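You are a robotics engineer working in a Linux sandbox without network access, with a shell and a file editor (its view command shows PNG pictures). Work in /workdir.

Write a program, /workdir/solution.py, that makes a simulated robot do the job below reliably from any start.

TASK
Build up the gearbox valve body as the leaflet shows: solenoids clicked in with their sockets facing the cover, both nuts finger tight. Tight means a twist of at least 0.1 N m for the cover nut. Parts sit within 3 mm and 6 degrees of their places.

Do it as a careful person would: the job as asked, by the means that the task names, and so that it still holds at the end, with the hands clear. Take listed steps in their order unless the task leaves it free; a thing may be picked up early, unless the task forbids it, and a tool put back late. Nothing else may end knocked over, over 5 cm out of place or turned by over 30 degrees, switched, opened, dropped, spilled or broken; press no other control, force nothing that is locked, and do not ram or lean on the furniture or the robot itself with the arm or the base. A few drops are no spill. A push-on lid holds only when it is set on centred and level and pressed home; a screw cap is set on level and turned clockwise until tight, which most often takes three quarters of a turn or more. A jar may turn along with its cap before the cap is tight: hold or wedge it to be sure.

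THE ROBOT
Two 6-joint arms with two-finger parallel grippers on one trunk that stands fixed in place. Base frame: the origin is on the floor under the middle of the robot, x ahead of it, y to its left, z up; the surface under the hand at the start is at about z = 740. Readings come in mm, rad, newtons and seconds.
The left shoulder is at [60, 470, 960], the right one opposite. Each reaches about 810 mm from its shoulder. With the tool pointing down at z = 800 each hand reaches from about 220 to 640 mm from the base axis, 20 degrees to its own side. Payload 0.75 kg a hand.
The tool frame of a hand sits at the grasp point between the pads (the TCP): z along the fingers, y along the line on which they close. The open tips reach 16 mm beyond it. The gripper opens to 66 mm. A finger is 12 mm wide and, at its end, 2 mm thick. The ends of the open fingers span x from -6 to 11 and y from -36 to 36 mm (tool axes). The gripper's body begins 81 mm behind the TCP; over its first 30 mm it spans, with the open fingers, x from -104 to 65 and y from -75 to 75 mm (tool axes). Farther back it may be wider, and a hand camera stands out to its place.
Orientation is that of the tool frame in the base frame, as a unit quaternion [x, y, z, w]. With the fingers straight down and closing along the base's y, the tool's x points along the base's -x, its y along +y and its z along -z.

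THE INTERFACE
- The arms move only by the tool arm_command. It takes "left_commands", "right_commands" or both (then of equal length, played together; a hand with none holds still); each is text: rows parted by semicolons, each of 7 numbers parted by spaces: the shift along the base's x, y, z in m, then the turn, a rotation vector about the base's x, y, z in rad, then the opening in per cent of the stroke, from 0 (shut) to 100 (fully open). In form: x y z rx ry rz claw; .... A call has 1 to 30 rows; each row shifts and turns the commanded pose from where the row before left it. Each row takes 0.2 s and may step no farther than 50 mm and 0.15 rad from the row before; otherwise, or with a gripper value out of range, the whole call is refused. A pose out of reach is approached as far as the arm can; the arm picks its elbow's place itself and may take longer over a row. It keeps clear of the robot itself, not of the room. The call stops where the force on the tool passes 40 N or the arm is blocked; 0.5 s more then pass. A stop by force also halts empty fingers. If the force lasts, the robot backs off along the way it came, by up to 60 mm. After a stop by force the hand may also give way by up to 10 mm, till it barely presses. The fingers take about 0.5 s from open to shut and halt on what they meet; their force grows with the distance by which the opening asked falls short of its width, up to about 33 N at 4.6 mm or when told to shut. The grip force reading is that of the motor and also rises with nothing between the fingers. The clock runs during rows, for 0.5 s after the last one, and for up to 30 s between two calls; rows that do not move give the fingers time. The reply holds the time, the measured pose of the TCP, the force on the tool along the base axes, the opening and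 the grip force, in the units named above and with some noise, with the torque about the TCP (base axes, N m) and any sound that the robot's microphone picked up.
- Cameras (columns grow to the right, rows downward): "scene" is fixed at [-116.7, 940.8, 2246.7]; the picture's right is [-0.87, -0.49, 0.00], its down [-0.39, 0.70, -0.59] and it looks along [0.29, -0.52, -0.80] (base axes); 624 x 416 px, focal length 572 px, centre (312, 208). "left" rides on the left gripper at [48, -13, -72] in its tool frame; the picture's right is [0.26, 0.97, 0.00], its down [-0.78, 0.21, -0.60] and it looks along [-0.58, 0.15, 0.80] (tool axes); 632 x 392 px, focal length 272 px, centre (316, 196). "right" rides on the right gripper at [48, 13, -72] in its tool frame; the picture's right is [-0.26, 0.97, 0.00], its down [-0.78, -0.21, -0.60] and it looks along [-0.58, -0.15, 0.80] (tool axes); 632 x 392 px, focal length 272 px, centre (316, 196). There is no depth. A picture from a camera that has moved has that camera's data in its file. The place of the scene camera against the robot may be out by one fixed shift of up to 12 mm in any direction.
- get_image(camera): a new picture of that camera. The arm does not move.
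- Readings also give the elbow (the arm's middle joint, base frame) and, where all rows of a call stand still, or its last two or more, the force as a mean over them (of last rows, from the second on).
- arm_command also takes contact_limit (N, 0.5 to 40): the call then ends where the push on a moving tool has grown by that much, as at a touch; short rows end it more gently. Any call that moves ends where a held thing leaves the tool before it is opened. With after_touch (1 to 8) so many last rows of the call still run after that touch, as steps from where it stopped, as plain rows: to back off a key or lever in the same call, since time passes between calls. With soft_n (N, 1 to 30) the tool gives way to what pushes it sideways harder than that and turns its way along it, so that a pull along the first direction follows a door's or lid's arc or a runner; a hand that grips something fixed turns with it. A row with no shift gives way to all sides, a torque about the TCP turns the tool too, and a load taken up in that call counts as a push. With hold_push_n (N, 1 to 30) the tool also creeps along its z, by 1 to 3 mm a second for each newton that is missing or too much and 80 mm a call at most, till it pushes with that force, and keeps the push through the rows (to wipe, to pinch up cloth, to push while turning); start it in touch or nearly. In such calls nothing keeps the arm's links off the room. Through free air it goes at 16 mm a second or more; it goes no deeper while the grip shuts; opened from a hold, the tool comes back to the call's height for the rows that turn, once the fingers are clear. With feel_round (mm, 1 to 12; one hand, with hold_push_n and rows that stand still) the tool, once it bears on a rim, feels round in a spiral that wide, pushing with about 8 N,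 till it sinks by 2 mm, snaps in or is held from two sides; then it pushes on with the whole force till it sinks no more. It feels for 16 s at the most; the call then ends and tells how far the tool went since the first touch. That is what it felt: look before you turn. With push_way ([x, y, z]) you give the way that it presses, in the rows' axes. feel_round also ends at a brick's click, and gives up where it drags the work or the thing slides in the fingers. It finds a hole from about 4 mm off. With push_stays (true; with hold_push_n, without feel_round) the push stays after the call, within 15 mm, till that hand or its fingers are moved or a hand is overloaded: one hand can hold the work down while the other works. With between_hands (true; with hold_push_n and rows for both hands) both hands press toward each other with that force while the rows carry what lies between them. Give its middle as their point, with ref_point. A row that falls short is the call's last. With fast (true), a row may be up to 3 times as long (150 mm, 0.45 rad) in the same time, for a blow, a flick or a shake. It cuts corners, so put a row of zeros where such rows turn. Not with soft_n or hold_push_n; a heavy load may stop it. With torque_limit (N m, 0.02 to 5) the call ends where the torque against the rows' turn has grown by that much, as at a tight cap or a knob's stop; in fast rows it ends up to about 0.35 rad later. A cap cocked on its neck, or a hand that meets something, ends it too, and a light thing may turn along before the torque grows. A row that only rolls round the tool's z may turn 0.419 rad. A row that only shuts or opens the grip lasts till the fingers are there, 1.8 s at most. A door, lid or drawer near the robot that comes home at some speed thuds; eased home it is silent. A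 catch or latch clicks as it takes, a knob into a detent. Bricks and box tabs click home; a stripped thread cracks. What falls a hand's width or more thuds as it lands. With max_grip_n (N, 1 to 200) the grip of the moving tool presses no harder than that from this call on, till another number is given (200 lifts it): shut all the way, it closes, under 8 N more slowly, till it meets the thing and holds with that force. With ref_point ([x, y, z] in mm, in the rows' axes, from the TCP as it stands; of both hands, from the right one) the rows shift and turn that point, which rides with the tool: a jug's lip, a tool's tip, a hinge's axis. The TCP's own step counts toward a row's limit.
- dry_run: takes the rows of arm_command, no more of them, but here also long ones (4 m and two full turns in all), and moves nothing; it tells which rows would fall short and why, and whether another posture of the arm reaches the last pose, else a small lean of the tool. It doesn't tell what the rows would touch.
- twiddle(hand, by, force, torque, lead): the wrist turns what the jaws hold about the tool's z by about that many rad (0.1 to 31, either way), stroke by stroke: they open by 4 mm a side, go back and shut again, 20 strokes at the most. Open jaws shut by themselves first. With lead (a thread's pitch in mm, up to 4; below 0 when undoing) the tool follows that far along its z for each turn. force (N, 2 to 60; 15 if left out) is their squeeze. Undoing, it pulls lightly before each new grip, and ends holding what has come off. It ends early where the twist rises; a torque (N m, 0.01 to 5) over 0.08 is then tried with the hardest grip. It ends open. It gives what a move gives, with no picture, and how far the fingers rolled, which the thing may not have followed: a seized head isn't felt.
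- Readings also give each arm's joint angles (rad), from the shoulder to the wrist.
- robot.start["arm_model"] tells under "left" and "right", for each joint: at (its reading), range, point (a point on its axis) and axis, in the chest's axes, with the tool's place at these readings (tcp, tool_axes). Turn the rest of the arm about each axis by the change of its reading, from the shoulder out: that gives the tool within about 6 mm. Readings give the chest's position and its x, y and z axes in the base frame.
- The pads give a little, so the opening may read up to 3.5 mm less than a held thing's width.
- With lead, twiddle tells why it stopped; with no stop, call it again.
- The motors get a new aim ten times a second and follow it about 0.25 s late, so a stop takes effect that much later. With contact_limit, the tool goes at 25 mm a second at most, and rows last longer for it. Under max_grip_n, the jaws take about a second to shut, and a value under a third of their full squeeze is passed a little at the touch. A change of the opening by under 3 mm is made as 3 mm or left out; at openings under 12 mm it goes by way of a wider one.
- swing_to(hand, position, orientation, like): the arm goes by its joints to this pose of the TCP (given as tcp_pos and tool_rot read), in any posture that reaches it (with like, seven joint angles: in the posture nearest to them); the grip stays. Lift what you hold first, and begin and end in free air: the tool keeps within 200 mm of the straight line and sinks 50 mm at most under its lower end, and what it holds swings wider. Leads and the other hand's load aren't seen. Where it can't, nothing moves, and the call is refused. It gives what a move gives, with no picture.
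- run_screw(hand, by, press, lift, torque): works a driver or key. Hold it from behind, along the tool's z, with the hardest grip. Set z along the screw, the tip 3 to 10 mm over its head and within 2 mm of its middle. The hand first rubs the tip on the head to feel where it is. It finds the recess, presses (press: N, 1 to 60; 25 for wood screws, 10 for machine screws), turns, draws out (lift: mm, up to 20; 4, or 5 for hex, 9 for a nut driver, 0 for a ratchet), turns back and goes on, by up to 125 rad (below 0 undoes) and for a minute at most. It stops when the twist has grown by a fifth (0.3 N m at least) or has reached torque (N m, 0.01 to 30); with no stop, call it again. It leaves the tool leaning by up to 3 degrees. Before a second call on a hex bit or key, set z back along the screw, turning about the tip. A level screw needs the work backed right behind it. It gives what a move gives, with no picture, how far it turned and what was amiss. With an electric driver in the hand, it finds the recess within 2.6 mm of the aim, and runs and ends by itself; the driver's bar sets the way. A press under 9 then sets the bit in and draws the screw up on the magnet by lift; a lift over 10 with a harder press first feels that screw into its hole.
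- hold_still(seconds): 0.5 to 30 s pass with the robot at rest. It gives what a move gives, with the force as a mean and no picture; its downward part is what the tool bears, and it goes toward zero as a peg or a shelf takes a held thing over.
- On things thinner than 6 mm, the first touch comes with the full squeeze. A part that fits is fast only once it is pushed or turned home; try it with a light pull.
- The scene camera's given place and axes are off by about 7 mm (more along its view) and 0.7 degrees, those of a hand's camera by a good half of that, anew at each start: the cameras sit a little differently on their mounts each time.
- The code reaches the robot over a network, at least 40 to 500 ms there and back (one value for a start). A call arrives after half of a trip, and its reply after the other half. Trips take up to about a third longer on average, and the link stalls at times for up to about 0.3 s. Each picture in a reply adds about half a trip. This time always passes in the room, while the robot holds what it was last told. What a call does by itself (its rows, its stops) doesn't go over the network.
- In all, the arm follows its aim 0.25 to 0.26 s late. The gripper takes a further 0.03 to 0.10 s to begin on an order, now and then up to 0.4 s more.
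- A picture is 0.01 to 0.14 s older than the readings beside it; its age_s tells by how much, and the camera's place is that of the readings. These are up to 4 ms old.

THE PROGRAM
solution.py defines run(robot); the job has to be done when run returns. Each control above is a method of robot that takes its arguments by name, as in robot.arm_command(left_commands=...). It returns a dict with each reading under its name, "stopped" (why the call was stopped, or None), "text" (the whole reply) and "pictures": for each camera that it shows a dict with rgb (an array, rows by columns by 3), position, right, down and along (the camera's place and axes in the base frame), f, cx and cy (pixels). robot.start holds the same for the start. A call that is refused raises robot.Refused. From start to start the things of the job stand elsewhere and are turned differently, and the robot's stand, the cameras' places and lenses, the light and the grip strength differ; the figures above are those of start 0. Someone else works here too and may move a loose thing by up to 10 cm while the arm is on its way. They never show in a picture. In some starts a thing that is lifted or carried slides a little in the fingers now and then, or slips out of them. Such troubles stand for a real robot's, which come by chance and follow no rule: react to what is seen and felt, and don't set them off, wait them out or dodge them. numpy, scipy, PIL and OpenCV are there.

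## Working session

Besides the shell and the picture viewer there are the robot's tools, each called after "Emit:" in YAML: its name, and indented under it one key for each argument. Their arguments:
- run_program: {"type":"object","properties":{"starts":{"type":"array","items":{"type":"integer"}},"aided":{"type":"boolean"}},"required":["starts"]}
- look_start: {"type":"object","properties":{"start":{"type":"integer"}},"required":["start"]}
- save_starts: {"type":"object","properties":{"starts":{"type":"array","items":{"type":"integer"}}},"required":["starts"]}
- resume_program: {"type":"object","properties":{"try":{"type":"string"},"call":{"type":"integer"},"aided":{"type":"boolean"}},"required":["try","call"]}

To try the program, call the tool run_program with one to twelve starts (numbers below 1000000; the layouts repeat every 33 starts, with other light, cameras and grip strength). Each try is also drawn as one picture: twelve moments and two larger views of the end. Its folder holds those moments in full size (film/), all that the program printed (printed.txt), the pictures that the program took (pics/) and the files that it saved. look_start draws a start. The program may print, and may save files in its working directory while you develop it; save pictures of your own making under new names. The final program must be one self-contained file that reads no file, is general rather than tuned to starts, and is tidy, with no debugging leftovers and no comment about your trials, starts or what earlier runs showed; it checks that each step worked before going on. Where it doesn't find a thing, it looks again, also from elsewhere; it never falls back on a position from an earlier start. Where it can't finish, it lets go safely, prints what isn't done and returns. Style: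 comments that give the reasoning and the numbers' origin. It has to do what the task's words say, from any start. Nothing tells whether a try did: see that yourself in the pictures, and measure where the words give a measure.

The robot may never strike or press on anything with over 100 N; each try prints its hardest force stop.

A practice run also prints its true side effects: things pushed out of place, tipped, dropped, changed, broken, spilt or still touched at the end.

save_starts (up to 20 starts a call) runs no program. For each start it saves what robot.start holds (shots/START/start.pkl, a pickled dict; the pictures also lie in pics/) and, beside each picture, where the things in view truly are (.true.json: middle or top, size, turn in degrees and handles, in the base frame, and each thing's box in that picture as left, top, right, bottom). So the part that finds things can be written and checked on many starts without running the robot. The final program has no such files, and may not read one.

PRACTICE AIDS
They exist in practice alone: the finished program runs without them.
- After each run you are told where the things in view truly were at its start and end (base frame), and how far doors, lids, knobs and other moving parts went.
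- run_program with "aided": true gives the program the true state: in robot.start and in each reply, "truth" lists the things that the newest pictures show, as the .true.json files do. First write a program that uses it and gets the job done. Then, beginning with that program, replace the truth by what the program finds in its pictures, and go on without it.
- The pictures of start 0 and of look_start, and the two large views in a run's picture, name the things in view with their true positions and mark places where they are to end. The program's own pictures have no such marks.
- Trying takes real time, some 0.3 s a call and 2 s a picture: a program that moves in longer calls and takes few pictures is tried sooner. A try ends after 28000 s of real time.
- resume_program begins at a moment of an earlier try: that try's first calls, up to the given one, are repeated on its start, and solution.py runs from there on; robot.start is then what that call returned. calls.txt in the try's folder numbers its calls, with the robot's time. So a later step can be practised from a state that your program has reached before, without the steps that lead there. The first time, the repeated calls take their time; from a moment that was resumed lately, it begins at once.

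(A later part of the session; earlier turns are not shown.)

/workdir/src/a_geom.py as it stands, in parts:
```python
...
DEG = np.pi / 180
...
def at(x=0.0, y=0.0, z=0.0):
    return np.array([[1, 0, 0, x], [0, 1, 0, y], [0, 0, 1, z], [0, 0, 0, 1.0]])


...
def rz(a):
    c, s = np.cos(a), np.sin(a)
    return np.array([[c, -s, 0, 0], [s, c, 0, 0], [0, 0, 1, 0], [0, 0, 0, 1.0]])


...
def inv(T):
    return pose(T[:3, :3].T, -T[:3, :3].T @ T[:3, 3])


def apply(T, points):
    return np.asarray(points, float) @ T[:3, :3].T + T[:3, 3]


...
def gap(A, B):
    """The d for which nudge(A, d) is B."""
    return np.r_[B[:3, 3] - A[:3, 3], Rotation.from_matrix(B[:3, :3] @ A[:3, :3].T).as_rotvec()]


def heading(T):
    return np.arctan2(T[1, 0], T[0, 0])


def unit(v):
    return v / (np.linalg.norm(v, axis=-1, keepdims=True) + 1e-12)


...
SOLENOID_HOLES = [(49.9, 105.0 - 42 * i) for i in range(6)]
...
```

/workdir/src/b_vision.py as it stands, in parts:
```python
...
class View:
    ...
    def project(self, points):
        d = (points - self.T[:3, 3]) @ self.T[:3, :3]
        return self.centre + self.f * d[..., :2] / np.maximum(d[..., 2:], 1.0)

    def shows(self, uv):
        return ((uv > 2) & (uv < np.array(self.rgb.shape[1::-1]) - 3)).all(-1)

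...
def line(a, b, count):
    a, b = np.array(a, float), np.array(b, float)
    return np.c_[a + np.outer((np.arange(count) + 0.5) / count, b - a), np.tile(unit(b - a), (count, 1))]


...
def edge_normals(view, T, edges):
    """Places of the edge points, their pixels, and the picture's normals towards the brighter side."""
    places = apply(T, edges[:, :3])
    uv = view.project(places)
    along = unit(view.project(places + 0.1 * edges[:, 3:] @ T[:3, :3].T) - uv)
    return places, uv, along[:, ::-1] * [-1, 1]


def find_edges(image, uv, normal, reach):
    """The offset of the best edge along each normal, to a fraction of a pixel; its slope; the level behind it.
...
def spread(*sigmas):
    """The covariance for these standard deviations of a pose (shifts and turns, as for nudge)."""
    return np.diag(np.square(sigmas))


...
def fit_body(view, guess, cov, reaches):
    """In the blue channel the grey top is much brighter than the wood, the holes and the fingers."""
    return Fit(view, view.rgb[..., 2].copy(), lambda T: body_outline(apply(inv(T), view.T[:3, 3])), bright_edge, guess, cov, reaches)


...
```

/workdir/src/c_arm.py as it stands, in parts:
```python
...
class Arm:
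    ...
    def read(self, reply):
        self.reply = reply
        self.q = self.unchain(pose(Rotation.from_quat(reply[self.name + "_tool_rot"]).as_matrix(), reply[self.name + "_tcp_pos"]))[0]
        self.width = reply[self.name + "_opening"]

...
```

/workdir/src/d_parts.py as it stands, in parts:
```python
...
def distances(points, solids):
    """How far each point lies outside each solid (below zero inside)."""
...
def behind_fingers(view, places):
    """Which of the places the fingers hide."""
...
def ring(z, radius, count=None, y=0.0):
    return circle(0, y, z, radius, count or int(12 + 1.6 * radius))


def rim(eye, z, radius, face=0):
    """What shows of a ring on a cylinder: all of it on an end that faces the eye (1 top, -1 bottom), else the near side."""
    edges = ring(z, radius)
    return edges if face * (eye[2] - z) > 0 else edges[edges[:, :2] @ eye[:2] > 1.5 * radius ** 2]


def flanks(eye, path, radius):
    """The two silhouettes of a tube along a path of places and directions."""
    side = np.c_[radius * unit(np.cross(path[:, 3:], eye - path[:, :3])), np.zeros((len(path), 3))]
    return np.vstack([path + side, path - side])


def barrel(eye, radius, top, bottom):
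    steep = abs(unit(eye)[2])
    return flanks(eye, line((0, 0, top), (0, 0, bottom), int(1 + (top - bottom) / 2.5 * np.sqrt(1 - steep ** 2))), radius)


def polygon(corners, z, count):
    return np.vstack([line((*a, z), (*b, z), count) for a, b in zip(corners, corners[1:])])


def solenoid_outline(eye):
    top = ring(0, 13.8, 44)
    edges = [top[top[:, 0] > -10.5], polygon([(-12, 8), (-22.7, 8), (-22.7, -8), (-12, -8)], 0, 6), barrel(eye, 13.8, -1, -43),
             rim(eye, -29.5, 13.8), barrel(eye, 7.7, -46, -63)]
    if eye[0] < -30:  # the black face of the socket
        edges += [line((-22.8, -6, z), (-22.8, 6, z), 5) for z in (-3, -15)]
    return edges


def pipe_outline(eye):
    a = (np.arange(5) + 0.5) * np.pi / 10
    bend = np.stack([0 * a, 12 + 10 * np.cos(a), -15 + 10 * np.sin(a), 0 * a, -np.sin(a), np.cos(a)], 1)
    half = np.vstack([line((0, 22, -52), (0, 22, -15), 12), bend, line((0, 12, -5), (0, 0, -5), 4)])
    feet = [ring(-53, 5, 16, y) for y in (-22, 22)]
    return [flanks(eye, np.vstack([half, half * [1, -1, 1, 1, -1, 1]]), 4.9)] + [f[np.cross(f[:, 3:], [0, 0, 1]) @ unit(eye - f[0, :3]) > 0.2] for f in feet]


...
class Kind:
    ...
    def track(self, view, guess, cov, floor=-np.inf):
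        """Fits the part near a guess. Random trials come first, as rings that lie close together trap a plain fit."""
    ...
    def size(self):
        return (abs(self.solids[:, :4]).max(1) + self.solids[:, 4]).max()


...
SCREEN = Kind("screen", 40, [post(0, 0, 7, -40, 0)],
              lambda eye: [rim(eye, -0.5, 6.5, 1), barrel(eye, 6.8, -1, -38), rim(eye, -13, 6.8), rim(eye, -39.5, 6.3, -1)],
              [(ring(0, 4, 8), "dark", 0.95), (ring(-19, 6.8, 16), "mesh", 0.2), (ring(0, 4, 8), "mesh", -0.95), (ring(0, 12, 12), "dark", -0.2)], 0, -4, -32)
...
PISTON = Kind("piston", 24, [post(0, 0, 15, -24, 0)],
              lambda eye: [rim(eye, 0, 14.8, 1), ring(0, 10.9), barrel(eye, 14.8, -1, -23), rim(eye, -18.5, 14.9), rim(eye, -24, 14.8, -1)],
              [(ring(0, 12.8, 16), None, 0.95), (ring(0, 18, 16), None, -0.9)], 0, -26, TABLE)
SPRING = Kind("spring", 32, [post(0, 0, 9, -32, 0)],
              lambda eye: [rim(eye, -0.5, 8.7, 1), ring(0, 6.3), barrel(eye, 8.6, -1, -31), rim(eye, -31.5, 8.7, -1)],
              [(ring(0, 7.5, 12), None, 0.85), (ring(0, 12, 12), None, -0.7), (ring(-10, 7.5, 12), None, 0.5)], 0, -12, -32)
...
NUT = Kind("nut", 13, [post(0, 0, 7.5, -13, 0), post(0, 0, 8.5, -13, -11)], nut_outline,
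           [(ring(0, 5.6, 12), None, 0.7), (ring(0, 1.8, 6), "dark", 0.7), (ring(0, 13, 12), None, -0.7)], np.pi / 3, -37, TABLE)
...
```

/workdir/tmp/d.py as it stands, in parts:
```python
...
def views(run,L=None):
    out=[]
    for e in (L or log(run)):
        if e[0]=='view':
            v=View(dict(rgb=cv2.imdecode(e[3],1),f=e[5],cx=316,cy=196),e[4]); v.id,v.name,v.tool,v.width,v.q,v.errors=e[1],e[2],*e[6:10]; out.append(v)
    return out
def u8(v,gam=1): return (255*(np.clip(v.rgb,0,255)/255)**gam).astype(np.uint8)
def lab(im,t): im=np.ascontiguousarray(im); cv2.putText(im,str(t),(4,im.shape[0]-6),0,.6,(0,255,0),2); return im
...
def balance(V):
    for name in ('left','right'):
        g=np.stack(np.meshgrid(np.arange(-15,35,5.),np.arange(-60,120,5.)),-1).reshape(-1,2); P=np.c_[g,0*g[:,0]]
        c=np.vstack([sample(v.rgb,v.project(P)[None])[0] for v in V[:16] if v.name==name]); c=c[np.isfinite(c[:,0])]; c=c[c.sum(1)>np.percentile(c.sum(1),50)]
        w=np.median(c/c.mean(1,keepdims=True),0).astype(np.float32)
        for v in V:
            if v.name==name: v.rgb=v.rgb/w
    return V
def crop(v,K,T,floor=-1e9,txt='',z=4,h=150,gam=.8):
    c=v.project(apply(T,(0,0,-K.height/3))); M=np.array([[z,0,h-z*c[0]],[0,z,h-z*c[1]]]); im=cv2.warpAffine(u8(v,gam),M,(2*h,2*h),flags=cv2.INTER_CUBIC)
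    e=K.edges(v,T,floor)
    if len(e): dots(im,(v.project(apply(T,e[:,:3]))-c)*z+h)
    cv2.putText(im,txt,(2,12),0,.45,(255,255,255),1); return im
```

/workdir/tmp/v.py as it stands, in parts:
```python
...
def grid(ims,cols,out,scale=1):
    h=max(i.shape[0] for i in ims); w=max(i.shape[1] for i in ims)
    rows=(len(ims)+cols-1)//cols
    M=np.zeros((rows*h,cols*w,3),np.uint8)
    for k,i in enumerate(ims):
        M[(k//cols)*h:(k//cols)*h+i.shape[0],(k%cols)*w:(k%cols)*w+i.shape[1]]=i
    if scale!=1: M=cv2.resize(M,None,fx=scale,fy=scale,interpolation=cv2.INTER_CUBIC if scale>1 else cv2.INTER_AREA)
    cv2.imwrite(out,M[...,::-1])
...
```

View /workdir/tmp/a.png

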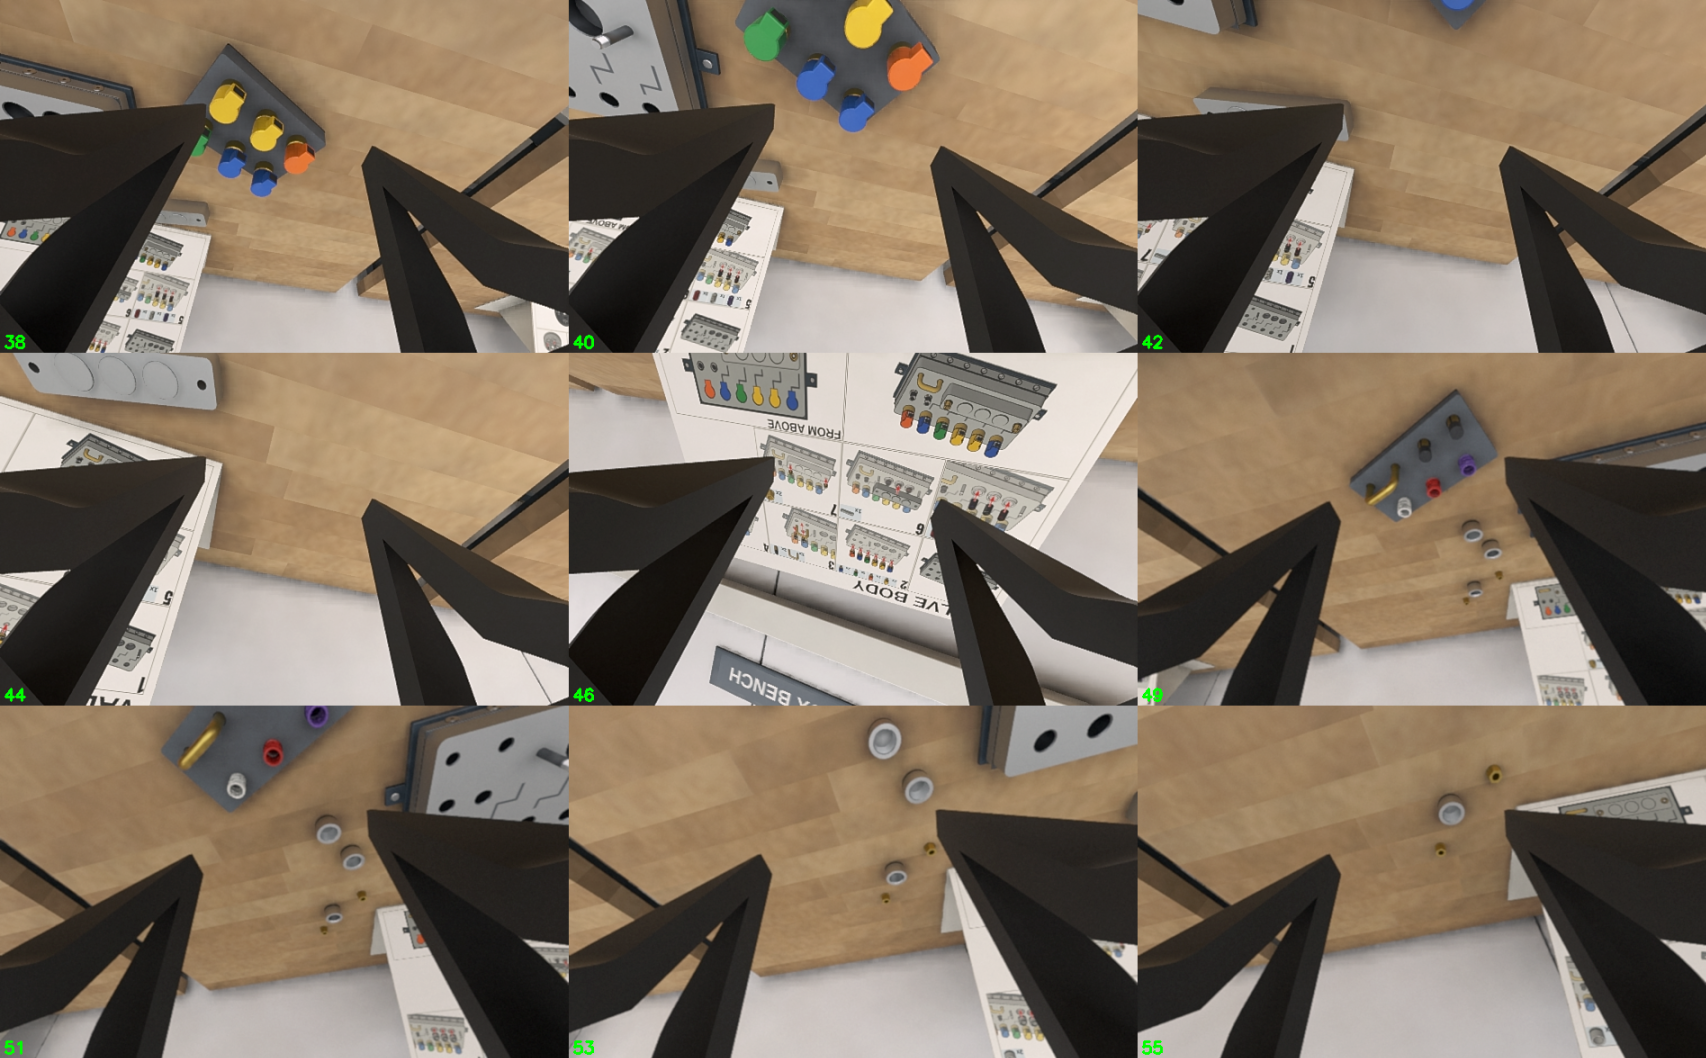

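```bash
cd /workdir/tmp && export OMP_NUM_THREADS=1 && cat > a27.py <<'E'
from d import *
V=balance(views('012_start0')[:16]+views('014_start0'))[16:]
V2=balance(views('012_start0')[:16]+views('013_start0'))[16:]
print([v.id for v in V],[v.id for v in V2])
grid([lab(u8(v,.85),v.id) for v in V2[:24]],6,'a.png',.5)
E
python3 a27.py; cat ../runs/013_start0/notes.txt | grep -v '^    d\|press' | cut -c1-150 | head -70
```

```text
[5, 7, 9, 11, 13, 16, 18, 21, 23, 25, 28, 30, 32, 34, 36, 38, 40] [4, 7, 9, 11, 13, 22, 31, 34, 36, 49, 52, 55, 57, 59, 61, 65, 84, 86, 89, 91, 93, 95, 97, 103, 121, 123, 125, 127, 130, 132, 134, 136, 138, 151, 153]
solenoid pre 4
solenoid pre2 7
  at [-0.65 -0.47 -0.56] [1.4 1.5 2. ] 9
  width 26.5 33.2 [-0.24 -0.17  0.42] 11
  lifted 26.5 [ 1.6 -0.3 -4.8] 13
hover 62.58 570.75 [-0.12 -0.84 -0.79] 22
   down 27 [ 0.71 -0.68  3.17  0.02 -0.39  0.11] z 38.74 [ 2.2 -0.4  2.8] 26.5
  #27 t=84.6 arm_command None ['heard: snap']
31
   relaxed 36.57 [-0.4  0.2  0.2]
  released 36.57 34
  after 36
   down 7 [-0.24  0.2   1.38 -0.27 -0.18 -0.02] z 60.38 [-5.2  3.   4.4] 7.1
   relaxed 61.27 [-3.7  2.3 -1. ]
  inspect 49
screen pre 52
screen pre2 55
  at [-1.    1.08 -0.32] [0.3 0.4 1.5] 57
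  width 12.6 33.2 [-1.05  0.14 -0.73] 59
  lifted 12.6 [ 0.4 -0.6 -3.3] 61
hover 47.94 535.74 [-0.37 -0.57 -1.22] 65
   relaxed 19.28 [ 0.4 -0.2  1.3]
  released 18.98 84
  after 86
pipe pre 89
pipe pre2 91
  at [-0.72  0.89 -0.42] [1.2 0.5 1.8] 93
  width 8.2 32.9 [-0.    1.44  0.31] 95
  lifted 8.2 [ 0.2  0.1 -3.8] 97
hover 56.28 532.58 [-0.18 -0.42  0.01] 103
   relaxed 23.82 [-0.3 -0.7 -2.6]
  released 23.82 121
  after 123
  inspect 125
piston pre 127
piston pre2 130
  at [-0.25 -0.53  0.55] [-3.9 -1.3  2.8] 132
  width 28.6 33.3 [-0.38 -1.59 -0.13] 134
  lifted 28.6 [ 3.7  0.9 -3.2] 136
hover 38.25 562.86 [-0.72 -0.07 -1.06] 138
   relaxed 26.01 [1.1 0.5 0.6]
  released 25.61 151
  after 153
cpu 0.84
```

View /workdir/tmp/a.png

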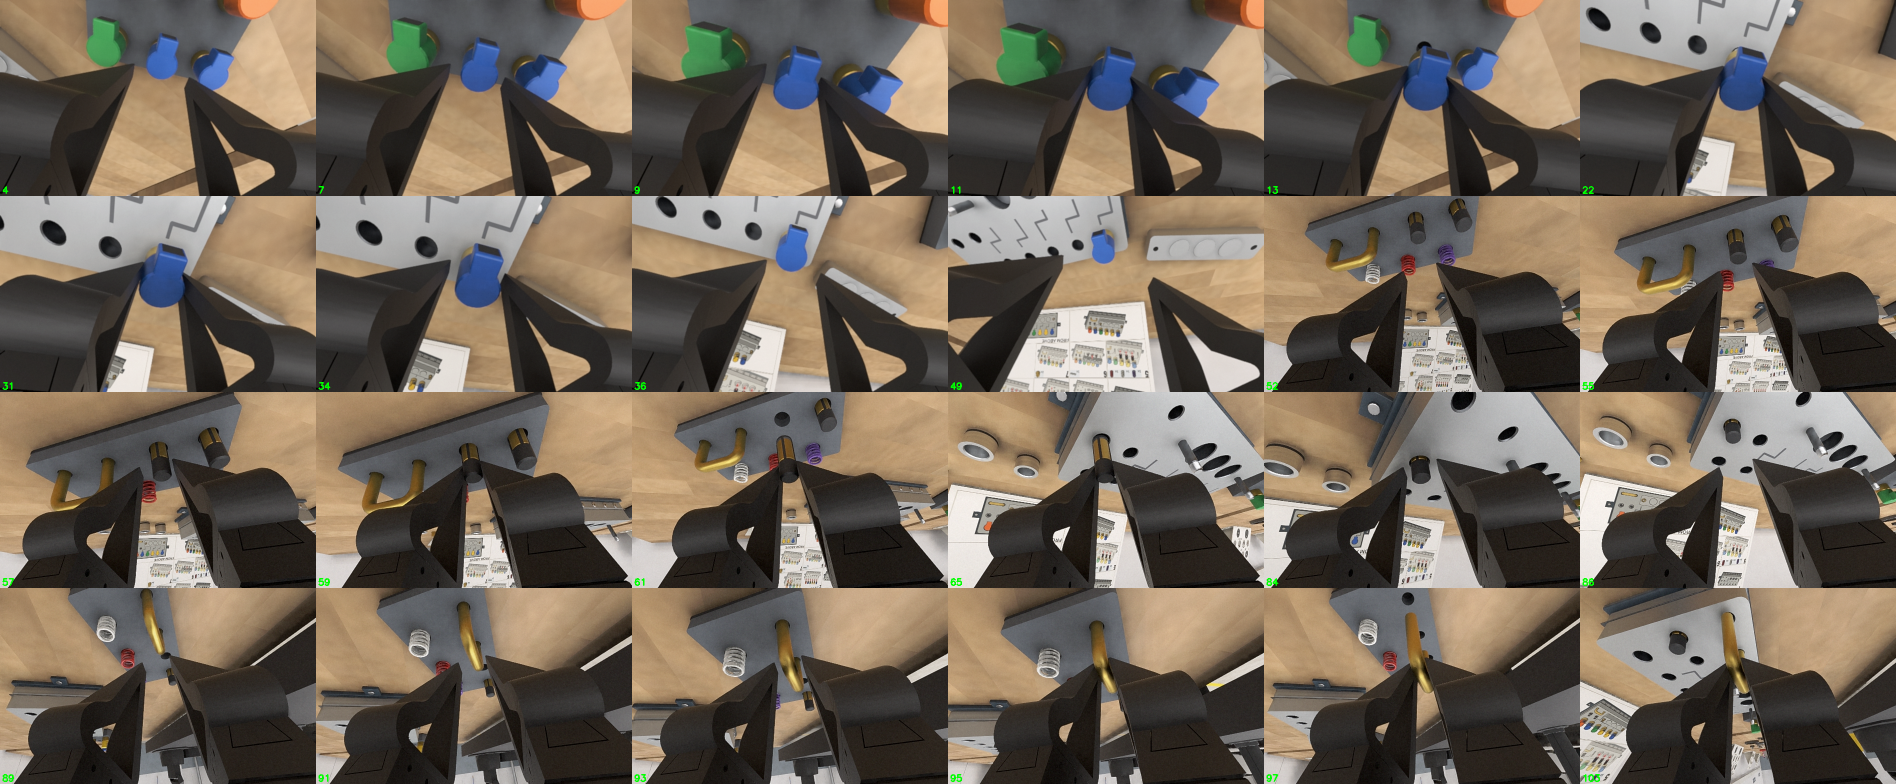

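```bash
cd /workdir/tmp && export OMP_NUM_THREADS=1 && cat > a28.py <<'E'
from d import *
V={v.id:v for v in balance(views('012_start0')[:16]+views('014_start0'))[16:]}
V2={v.id:v for v in balance(views('012_start0')[:16]+views('013_start0'))[16:]}
W=lambda x,y,z: at(x-492.5,y-80,z-790)
ims=[]
for v,c in ((V[32],(442,425)),(V[34],(442,425)),(V2[4],(442,425)),(V2[7],(442,425)),(V2[7],(468,383)),(V2[7],(415,468)),(V[30],(387,392)),(V[36],(387,392))):
    T=W(*c,814)@rz(31*DEG)@at(4.5)
    f=SOLENOID.track(v,T,spread(3,3,.1,.003,.003,.05),-20); print(v.id,gap(T,f.T),f.share)
    z=np.linalg.norm(v.T[:3,3]-T[:3,3])/60*1.4*1.5
    ims.append(crop(v,SOLENOID,f.T,-20,str(v.id),z=z,h=230))
grid(ims,4,'a.png')
E
python3 a28.py
```

```text
32 [-1.67 -0.54 -0.02 -0.    0.    0.01] 0.625
34 [-3.2  -3.91 -0.03  0.    0.    0.  ] 0.48623853211009177
4 [-0.85 -1.56 -0.01  0.    0.    0.03] 0.575
7 [-0.86 -1.28  0.    0.    0.    0.05] 0.5121951219512195
7 [-1.28 -1.21 -0.    0.   -0.    0.03] 0.532258064516129
7 [ 1.34 -3.5  -0.01 -0.   -0.    0.  ] 0.5333333333333333
30 [0. 0. 0. 0. 0. 0.] 0.0
36 [0. 0. 0. 0. 0. 0.] 0.0
```

View /workdir/tmp/a.png

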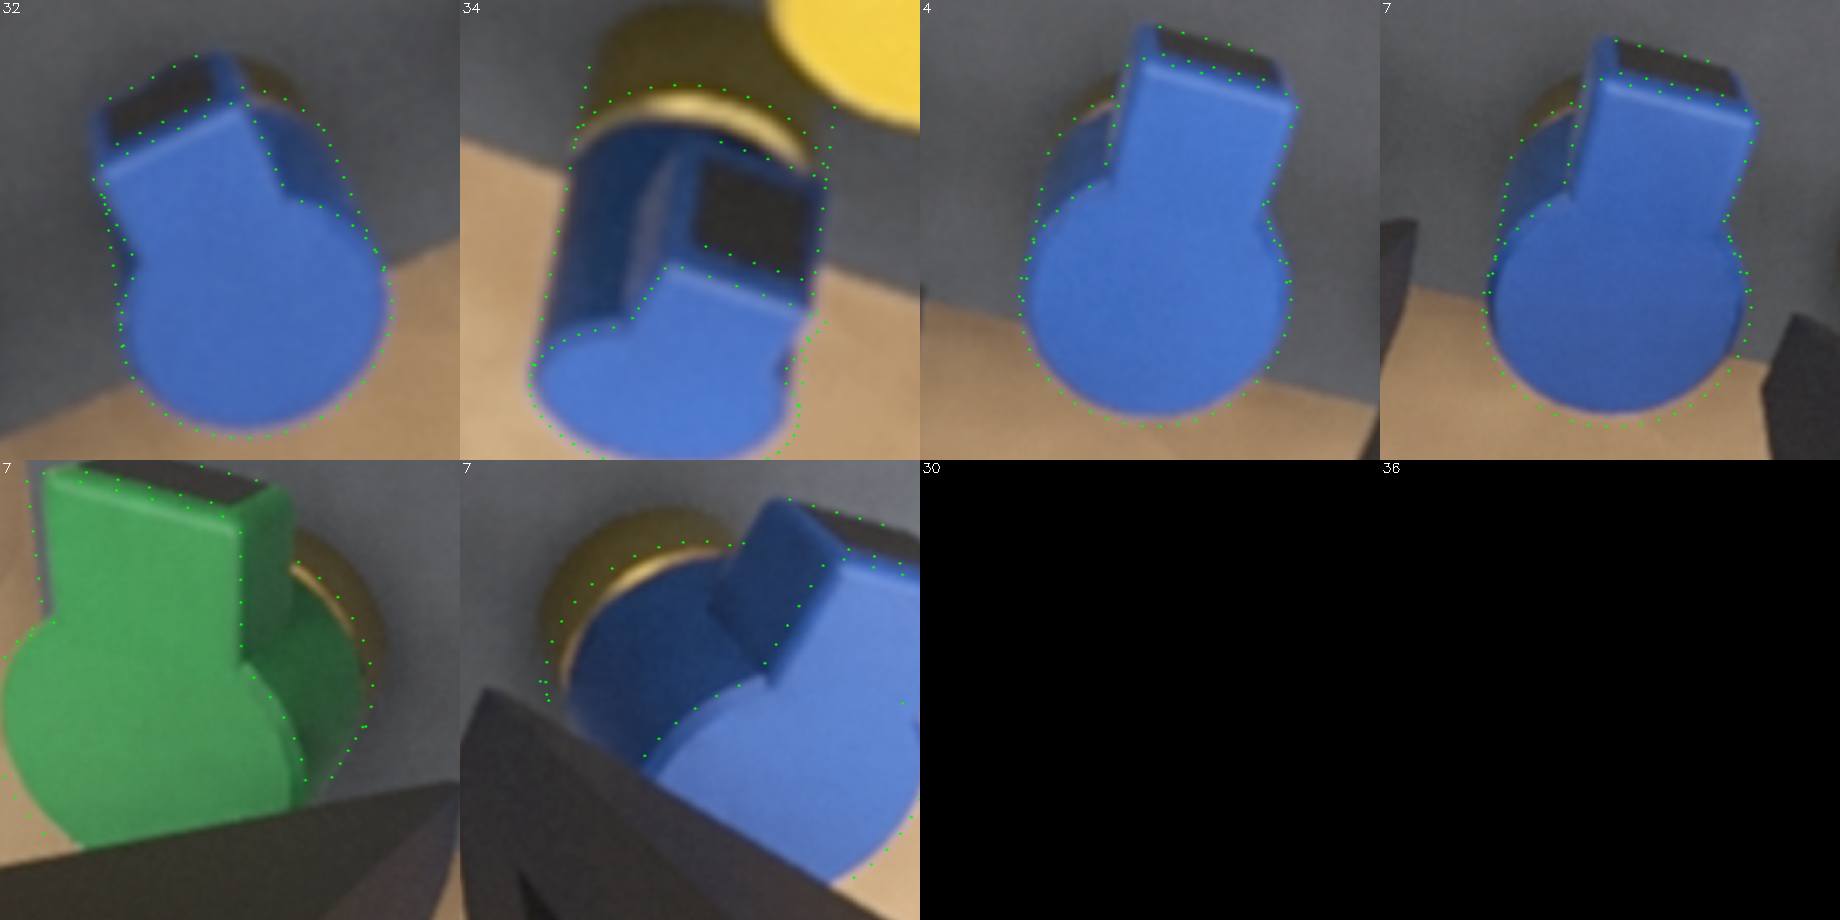

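```bash
cd /workdir/tmp && export OMP_NUM_THREADS=1 && cat > pf.py <<'E'
from d import *
def pfit(K,make,p0,items,names,reach=(3,2,2,1.5),sig=.7):
    """items: (view,T,floor). x,y free for each."""
    p0=np.array(p0,float); p=p0.copy(); Ts=[it[1] for it in items]
    for r in reach:
        data=[]
        for (v,_,fl),T in zip(items,Ts):
            eye=apply(inv(T),v.T[:3,3]); e=np.vstack(make(eye,p)); K.outline=lambda eye:make(eye,p)
            rays=e[:,None,:3]+unit(eye-e[:,:3])[:,None]*np.arange(3,40,4.)[:,None]; pl=apply(T,e[:,:3])
            vis=(distances(rays,K.solids).min((1,2))>-1.5)&(pl[:,2]>fl)&~behind_fingers(v,pl)
            _,uv,n=edge_normals(v,T,e); o,s,l=find_edges(v.rgb,uv,n,int(np.ceil(r))); ok=vis&v.shows(uv)&(s>6)
            dE=[]
            for k in range(len(p)):
                q=p.copy(); q[k]+=1e-5; dE.append((np.vstack(make(eye,q))-e)[:,:3]/1e-5)
            data.append((v,T,e[ok,:3],np.array(dE)[:,ok],(uv+n*o[:,None])[ok],n[ok]))
        def res(x):
            out=[(p+x[:len(p)]-p0)/sig/3]
            for k,(v,T,e,dE,t,n) in enumerate(data):
                d=x[len(p)+3*k:][:3]; U=at(d[0],d[1])@T@rz(d[2]/20); out.append(((v.project(apply(U,e+np.tensordot(x[:len(p)],dE,1)))-t)*n).sum(1)); out.append(d[2:]*.2)
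            return np.concatenate(out)
        s=least_squares(res,np.zeros(len(p)+3*len(data)),loss='cauchy',f_scale=r/4); x=s.x
        Ts=[at(*x[len(p)+3*k:][:2])@T@rz(x[len(p)+3*k+2]/20) for k,T in enumerate(Ts)]; p=p+x[:len(p)]
    print({n:round(float(a),2) for n,a in zip(names.split(),p)},'share',np.mean(abs(s.fun)<1).round(2),'med',np.median(abs(s.fun)).round(2))
    K.outline=lambda eye:make(eye,p)
    for it,T in zip(items,Ts): print(it[0].id,gap(it[1],T)[[0,1,5]]*[1,1,57],end='; ')
    print(); return Ts
def show(K,items,Ts,h=190,cols=5,out='a.png',zoom=1):
    grid([crop(v,K,T,fl,str(v.id),z=zoom*h/160*np.linalg.norm(v.T[:3,3]-T[:3,3])/max(K.size()*2,K.height*.9,22)*.75,h=h) for (v,_,fl),T in zip(items,Ts)],cols,out)
V={v.id:v for v in balance(views('012_start0')[:16]+views('014_start0'))[16:]}
V2={v.id:v for v in balance(views('012_start0')[:16]+views('013_start0'))[16:]}
V0={v.id:v for v in balance(views('012_start0'))[16:]}
W=lambda x,y,z: at(x-492.5,y-80,z-790)
E
cat > a29.py <<'E'
from pf import *
def make(eye,p):
    r,zr,w,l,zs,zc,rc,rb,z1,z2,zb=p
    top=ring(zr,r,44); e=[top[np.cos(np.arange(44)*2*np.pi/44)>-.76],polygon([(-11,w),(-l,w),(-l,-w),(-11,-w)],zs,6),flanks(eye,line((0,0,-2),(0,0,-25),6),rc)]
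    c=ring(zc,rc,30); e.append(c[unit(c[:,:2])@unit(eye[:2])>.3])
    e.append(flanks(eye,line((0,0,-31),(0,0,-43),3),rb))
    if eye[0]<-30: e+=[line((-l,-5,z),(-l,5,z),5) for z in (z1,z2)]
    return e
items=[]
for v,c in [(V[32],(442,425)),(V[34],(442,425)),(V2[4],(442,425)),(V2[7],(442,425)),(V2[7],(468,383)),(V2[4],(468,383)),(V2[4],(415,468)),(V[32],(468,383)),(V[32],(387,392)),(V[34],(387,392))]:
    T=W(*c,814)@rz(31*DEG)@at(4.5); f=SOLENOID.track(v,T,spread(3,3,.01,.0003,.0003,.02),-20); items.append((v,f.T,-20))
Ts=pfit(SOLENOID,make,[13.1,-.5,7.7,22.5,-.3,-26,13.3,13.9,-3,-14,-44],items,'r zr w l zs zc rc rb z1 z2 zb'); show(SOLENOID,items,Ts,zoom=1.7)
for T in Ts: print(apply(T,(-4.5,0,0))[:2]+[492.5,80],np.degrees(heading(T)))
E
python3 a29.py
```

```text
{'r': 13.75, 'zr': -3.09, 'w': 7.66, 'l': 22.72, 'zs': -2.23, 'zc': -27.26, 'rc': 13.88, 'rb': 13.06, 'z1': -5.13, 'z2': -18.03, 'zb': -44.0} share 0.89 med 0.24
32 [1.   0.47 0.63]; 34 [2.54 2.08 0.06]; 4 [ 0.19  0.68 -1.44]; 7 [ 0.14  0.64 -1.59]; 7 [ 0.66 -0.1  -0.02]; 4 [ 0.8  -0.41  0.98]; 4 [-0.54  1.79 -0.19]; 32 [ 1.26  0.08 -0.77]; 32 [ 0.47 -0.14  1.06]; 34 [1.06 1.77 0.02]; 
[441.36 424.87] 31.75317881673185
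[441.23 423.03] 31.194392151193814
[441.42 424.04] 30.81379318701394
[441.44 424.12] 30.811566555616658
[467.54 381.42] 31.58482478688244
[467.61 381.28] 31.59522026773789
[415.5  466.59] 31.19424793203793
[467.29 382.17] 30.567625512884334
[386.84 391.52] 32.148175076936646
[386.94 390.09] 31.095094311406076
```

View /workdir/tmp/a.png

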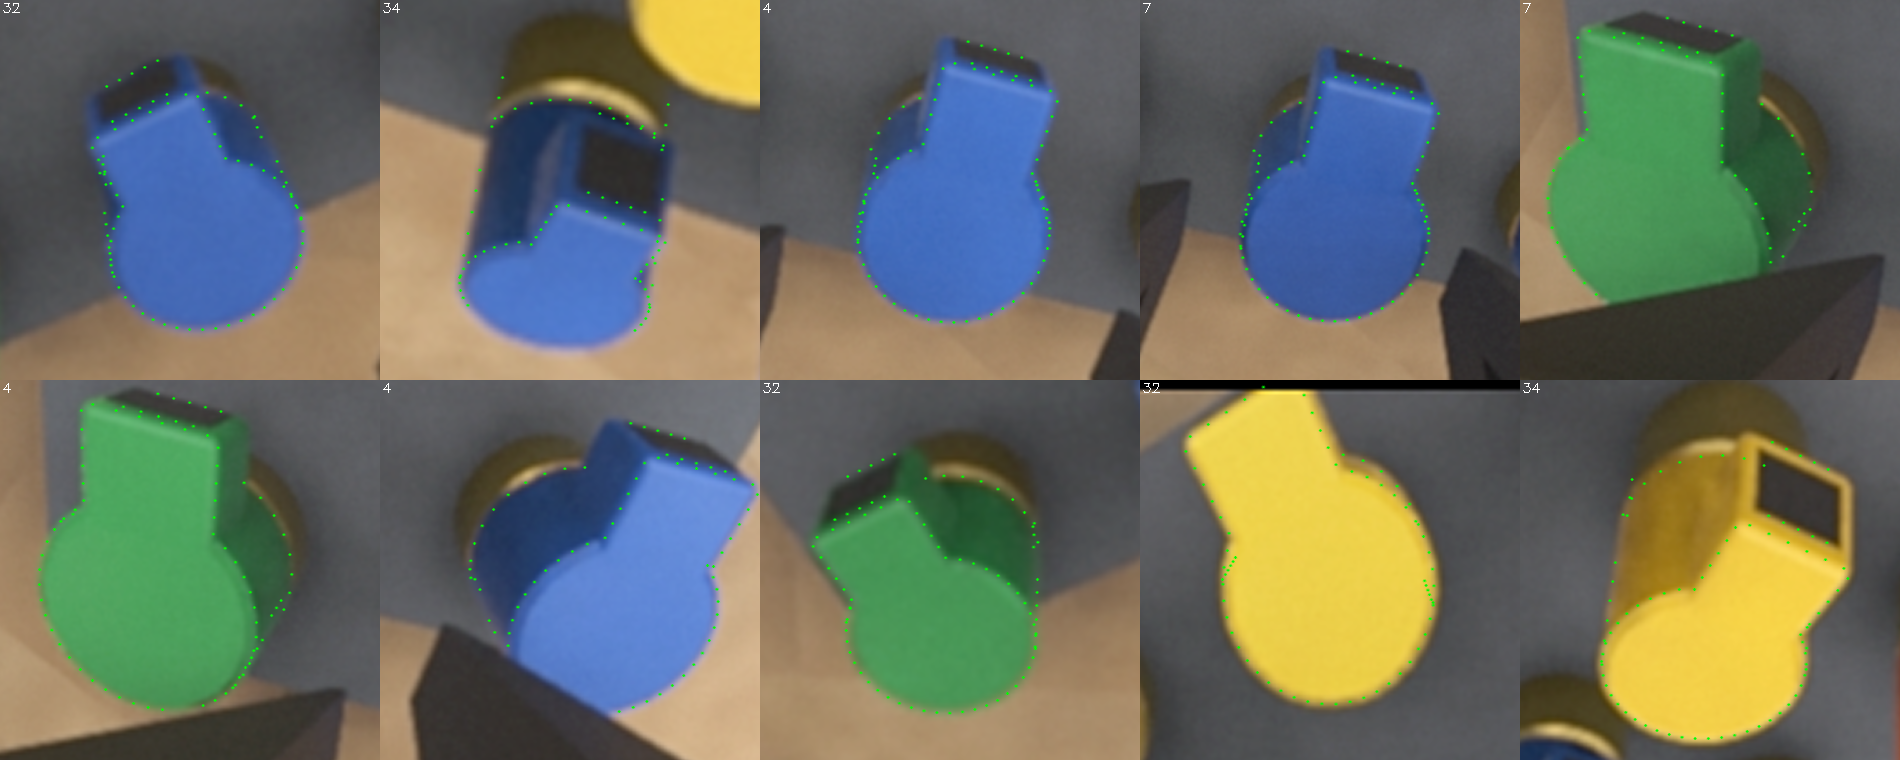

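```bash
cd /workdir/tmp && export OMP_NUM_THREADS=1 && cat > a29.py <<'E'
from pf import *
def make(eye,p):
    r,zr,w,l,zs,zc,rc,rb,z1,z2,zb=p
    top=ring(zr,r,44); e=[top[np.cos(np.arange(44)*2*np.pi/44)>-.76],polygon([(-11,w),(-l,w),(-l,-w),(-11,-w)],zs,6),flanks(eye,line((0,0,-2),(0,0,-25),6),rc)]
    c=ring(zc,rc,30); e.append(c[unit(c[:,:2])@unit(eye[:2])>.3])
    e.append(flanks(eye,line((0,0,-31),(0,0,-43),3),rb))
    if eye[0]<-30: e+=[line((-l,-5,z),(-l,5,z),5) for z in (z1,z2)]
    return e
items=[]
for v in (V2[34],V2[36],V2[49]):
    f=fit_body(v,np.eye(4),spread(2,2,2,.01,.01,.01),(4,3,2)); print(f.hits,f.share,gap(np.eye(4),f.T)*[1,1,1,57,57,57]); v.T=inv(f.T)@v.T
    T=at(*SOLENOID_HOLES[0],44); items.append((v,T,0))
Ts=pfit(SOLENOID,make,[13.7,-1,7.7,22.7,-.3,-26,13.8,13.9,-3,-16,-44],items,'r zr w l zs zc rc rb z1 z2 zb'); show(SOLENOID,items,Ts,zoom=1.7)
E
python3 a29.py
```

```text
84 0.7567567567567568 [-0.38 -0.66 -0.44  0.12  0.11  0.06]
96 0.8495575221238938 [-0.45 -0.7  -0.34  0.12 -0.08  0.02]
206 0.7573529411764706 [-0.02  0.07 -0.04  0.1  -0.    0.03]
{'r': 13.55, 'zr': -0.54, 'w': 7.38, 'l': 22.5, 'zs': 0.97, 'zc': -24.2, 'rc': 13.93, 'rb': 14.0, 'z1': -2.97, 'z2': -14.62, 'zb': -44.0} share 0.95 med 0.15
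34 [-0.56  0.01  0.38]; 36 [-0.33  0.04 -0.25]; 49 [-0.66  0.29  0.07]; 
```

View /workdir/tmp/a.png

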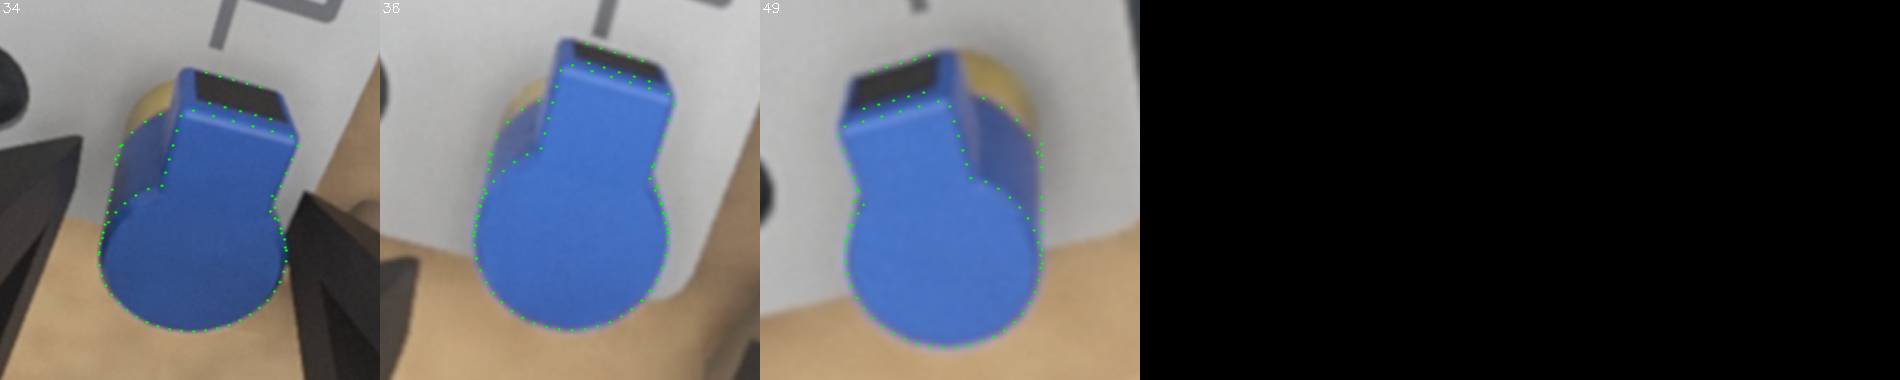

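```bash
cd /workdir/tmp && export OMP_NUM_THREADS=1 && python3 - <<'E'
import re
s=open('../src/d_parts.py').read()
a=s.index('def solenoid_outline'); b=s.index('def pipe_outline')
s=s[:a]+'''def solenoid_outline(eye):
    top = ring(-0.5, 13.65, 44)
    edges = [top[top[:, 0] > -10.4], polygon([(-11.5, 7.55), (-22.6, 7.55), (-22.6, -7.55), (-11.5, -7.55)], 0.3, 6),
             barrel(eye, 13.9, -2, -43), rim(eye, -24.5, 13.9), barrel(eye, 7.7, -46, -63)]
    if eye[0] < -30:  # the black face of the socket
        edges += [line((-22.6, -6, z), (-22.6, 6, z), 5) for z in (-2.8, -15)]
    return edges


'''+s[b:]
open('../src/d_parts.py','w').write(s)
E
cat > a30.py <<'E'
from pf import *
def mk(K,make,p0,names,objs,cols=5,zoom=1.2,out='a.png'):
    items=[]
    for v,T,fl in objs:
        f=K.track(v,T,spread(2,2,.01,.0003,.0003,.1 if K is NUT else .02),fl); items.append((v,f.T,fl))
    Ts=pfit(K,make,p0,items,names); show(K,items,Ts,zoom=zoom,cols=cols,out=out,h=150)
def near(z,r,eye,n=30,lim=.3):
    c=ring(z,r,n); return c[unit(c[:,:2])@unit(eye[:2])>lim]
def fl(eye,r,a,b,n=6): return flanks(eye,line((0,0,a),(0,0,b),n),r)
P=W(580,-229,764)
mk(PISTON,lambda eye,p:[ring(p[0],p[1],36),ring(p[0],p[2],30),fl(eye,p[3],-2,-22),near(p[4],p[3],eye),near(p[5],p[3],eye),near(p[6],p[3],eye)],[0,14.8,10.9,14.9,-17,-20,-24],'z r ri rf o1 o2 zb',
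   [(V[23],P,-99),(V[25],P,-99),(V2[127],P,-99),(V2[130],P,-99),(V2[132],P,-99),(V[23],W(589,-137,764),-99),(V[25],W(589,-137,764),-99),(V[25],W(607,-87,764),-99),(V2[65],P,-99),(V2[65],W(589,-137,764),-99)],out='a.png')
S=[W(381,-180,778),W(408,-223,778),W(355,-137,778)]
mk(SPRING,lambda eye,p:[ring(p[0],p[1],30),ring(p[0],p[2],24),fl(eye,p[3],-2,-20)],[-1,8.4,6.4,8.6],'z r ri rf',
   [(V[16],S[0],-32),(V[18],S[0],-32),(V[21],S[0],-32),(V[16],S[1],-32),(V[18],S[1],-32),(V2[52],S[1],-32),(V2[89],S[1],-32),(V2[91],S[1],-32),(V2[93],S[1],-32),(V[18],S[2],-32)],out='b.png')
S=[W(326,-185,786),W(305,-151,786)]
mk(SCREEN,lambda eye,p:[ring(p[0],p[1],24),fl(eye,p[2],-2,-12,4),fl(eye,p[3],-15,-26,4),near(p[4],p[2],eye)],[-.5,6.5,6.8,6.8,-13.5],'z r rc rm zc',
   [(V[16],S[0],-32),(V[18],S[0],-32),(V[21],S[0],-32),(V2[52],S[0],-32),(V2[55],S[0],-32),(V2[57],S[0],-32),(V2[52],S[1],-32),(V2[55],S[1],-32),(V2[57],S[1],-32),(V2[61],S[1],-32)],out='c.png')
cv2.imwrite('a.png',np.vstack([cv2.imread(f) for f in ('a.png','b.png','c.png')]))
E
python3 a30.py
```

```text
{'z': -2.72, 'r': 15.08, 'ri': 11.21, 'rf': 15.13, 'o1': -19.77, 'o2': -22.79, 'zb': -28.64} share 0.91 med 0.09
23 [ 1.45  0.03 -0.21]; 25 [  3.41   0.81 -21.77]; 127 [1.83 1.88 0.33]; 130 [2.58 2.58 0.53]; 132 [3.4  3.33 6.69]; 23 [0.91 1.07 5.85]; 25 [2.35 1.79 6.73]; 25 [-8706.98 15423.56    -0.  ]; 65 [-1810.07 -3421.21    -0.  ]; 65 [ 3.61 -1.13 -6.71]; 
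{'z': -1.45, 'r': 8.44, 'ri': 6.77, 'rf': 8.84} share 0.86 med 0.24
16 [0.37 0.23 8.18]; 18 [  1.36  -0.09 -21.14]; 21 [  0.28   0.76 -11.89]; 16 [  1.17  -0.02 -12.9 ]; 18 [ 2.24 -0.44 30.9 ]; 52 [ 2.44 -0.2   5.39]; 89 [ 0.23  1.01 -3.93]; 91 [ 0.08 -0.58 -8.32]; 93 [  0.11   0.06 -19.07]; 18 [  1.48   0.78 -47.52]; 
{'z': -2.12, 'r': 6.87, 'rc': 6.84, 'rm': 6.89, 'zc': -14.39} share 0.93 med 0.14
16 [0.34 0.25 3.21]; 18 [ 1.15  0.11 -7.9 ]; 21 [-0.09  1.26  2.46]; 52 [ 1.03  0.48 -4.98]; 55 [ 1.41  0.66 -1.52]; 57 [ 1.69  0.8  -5.96]; 52 [ 0.68  0.89 -7.55]; 55 [ 0.87  1.15 -6.78]; 57 [ 1.55  1.71 19.71]; 61 [ 0.72  0.77 16.38]; 
```

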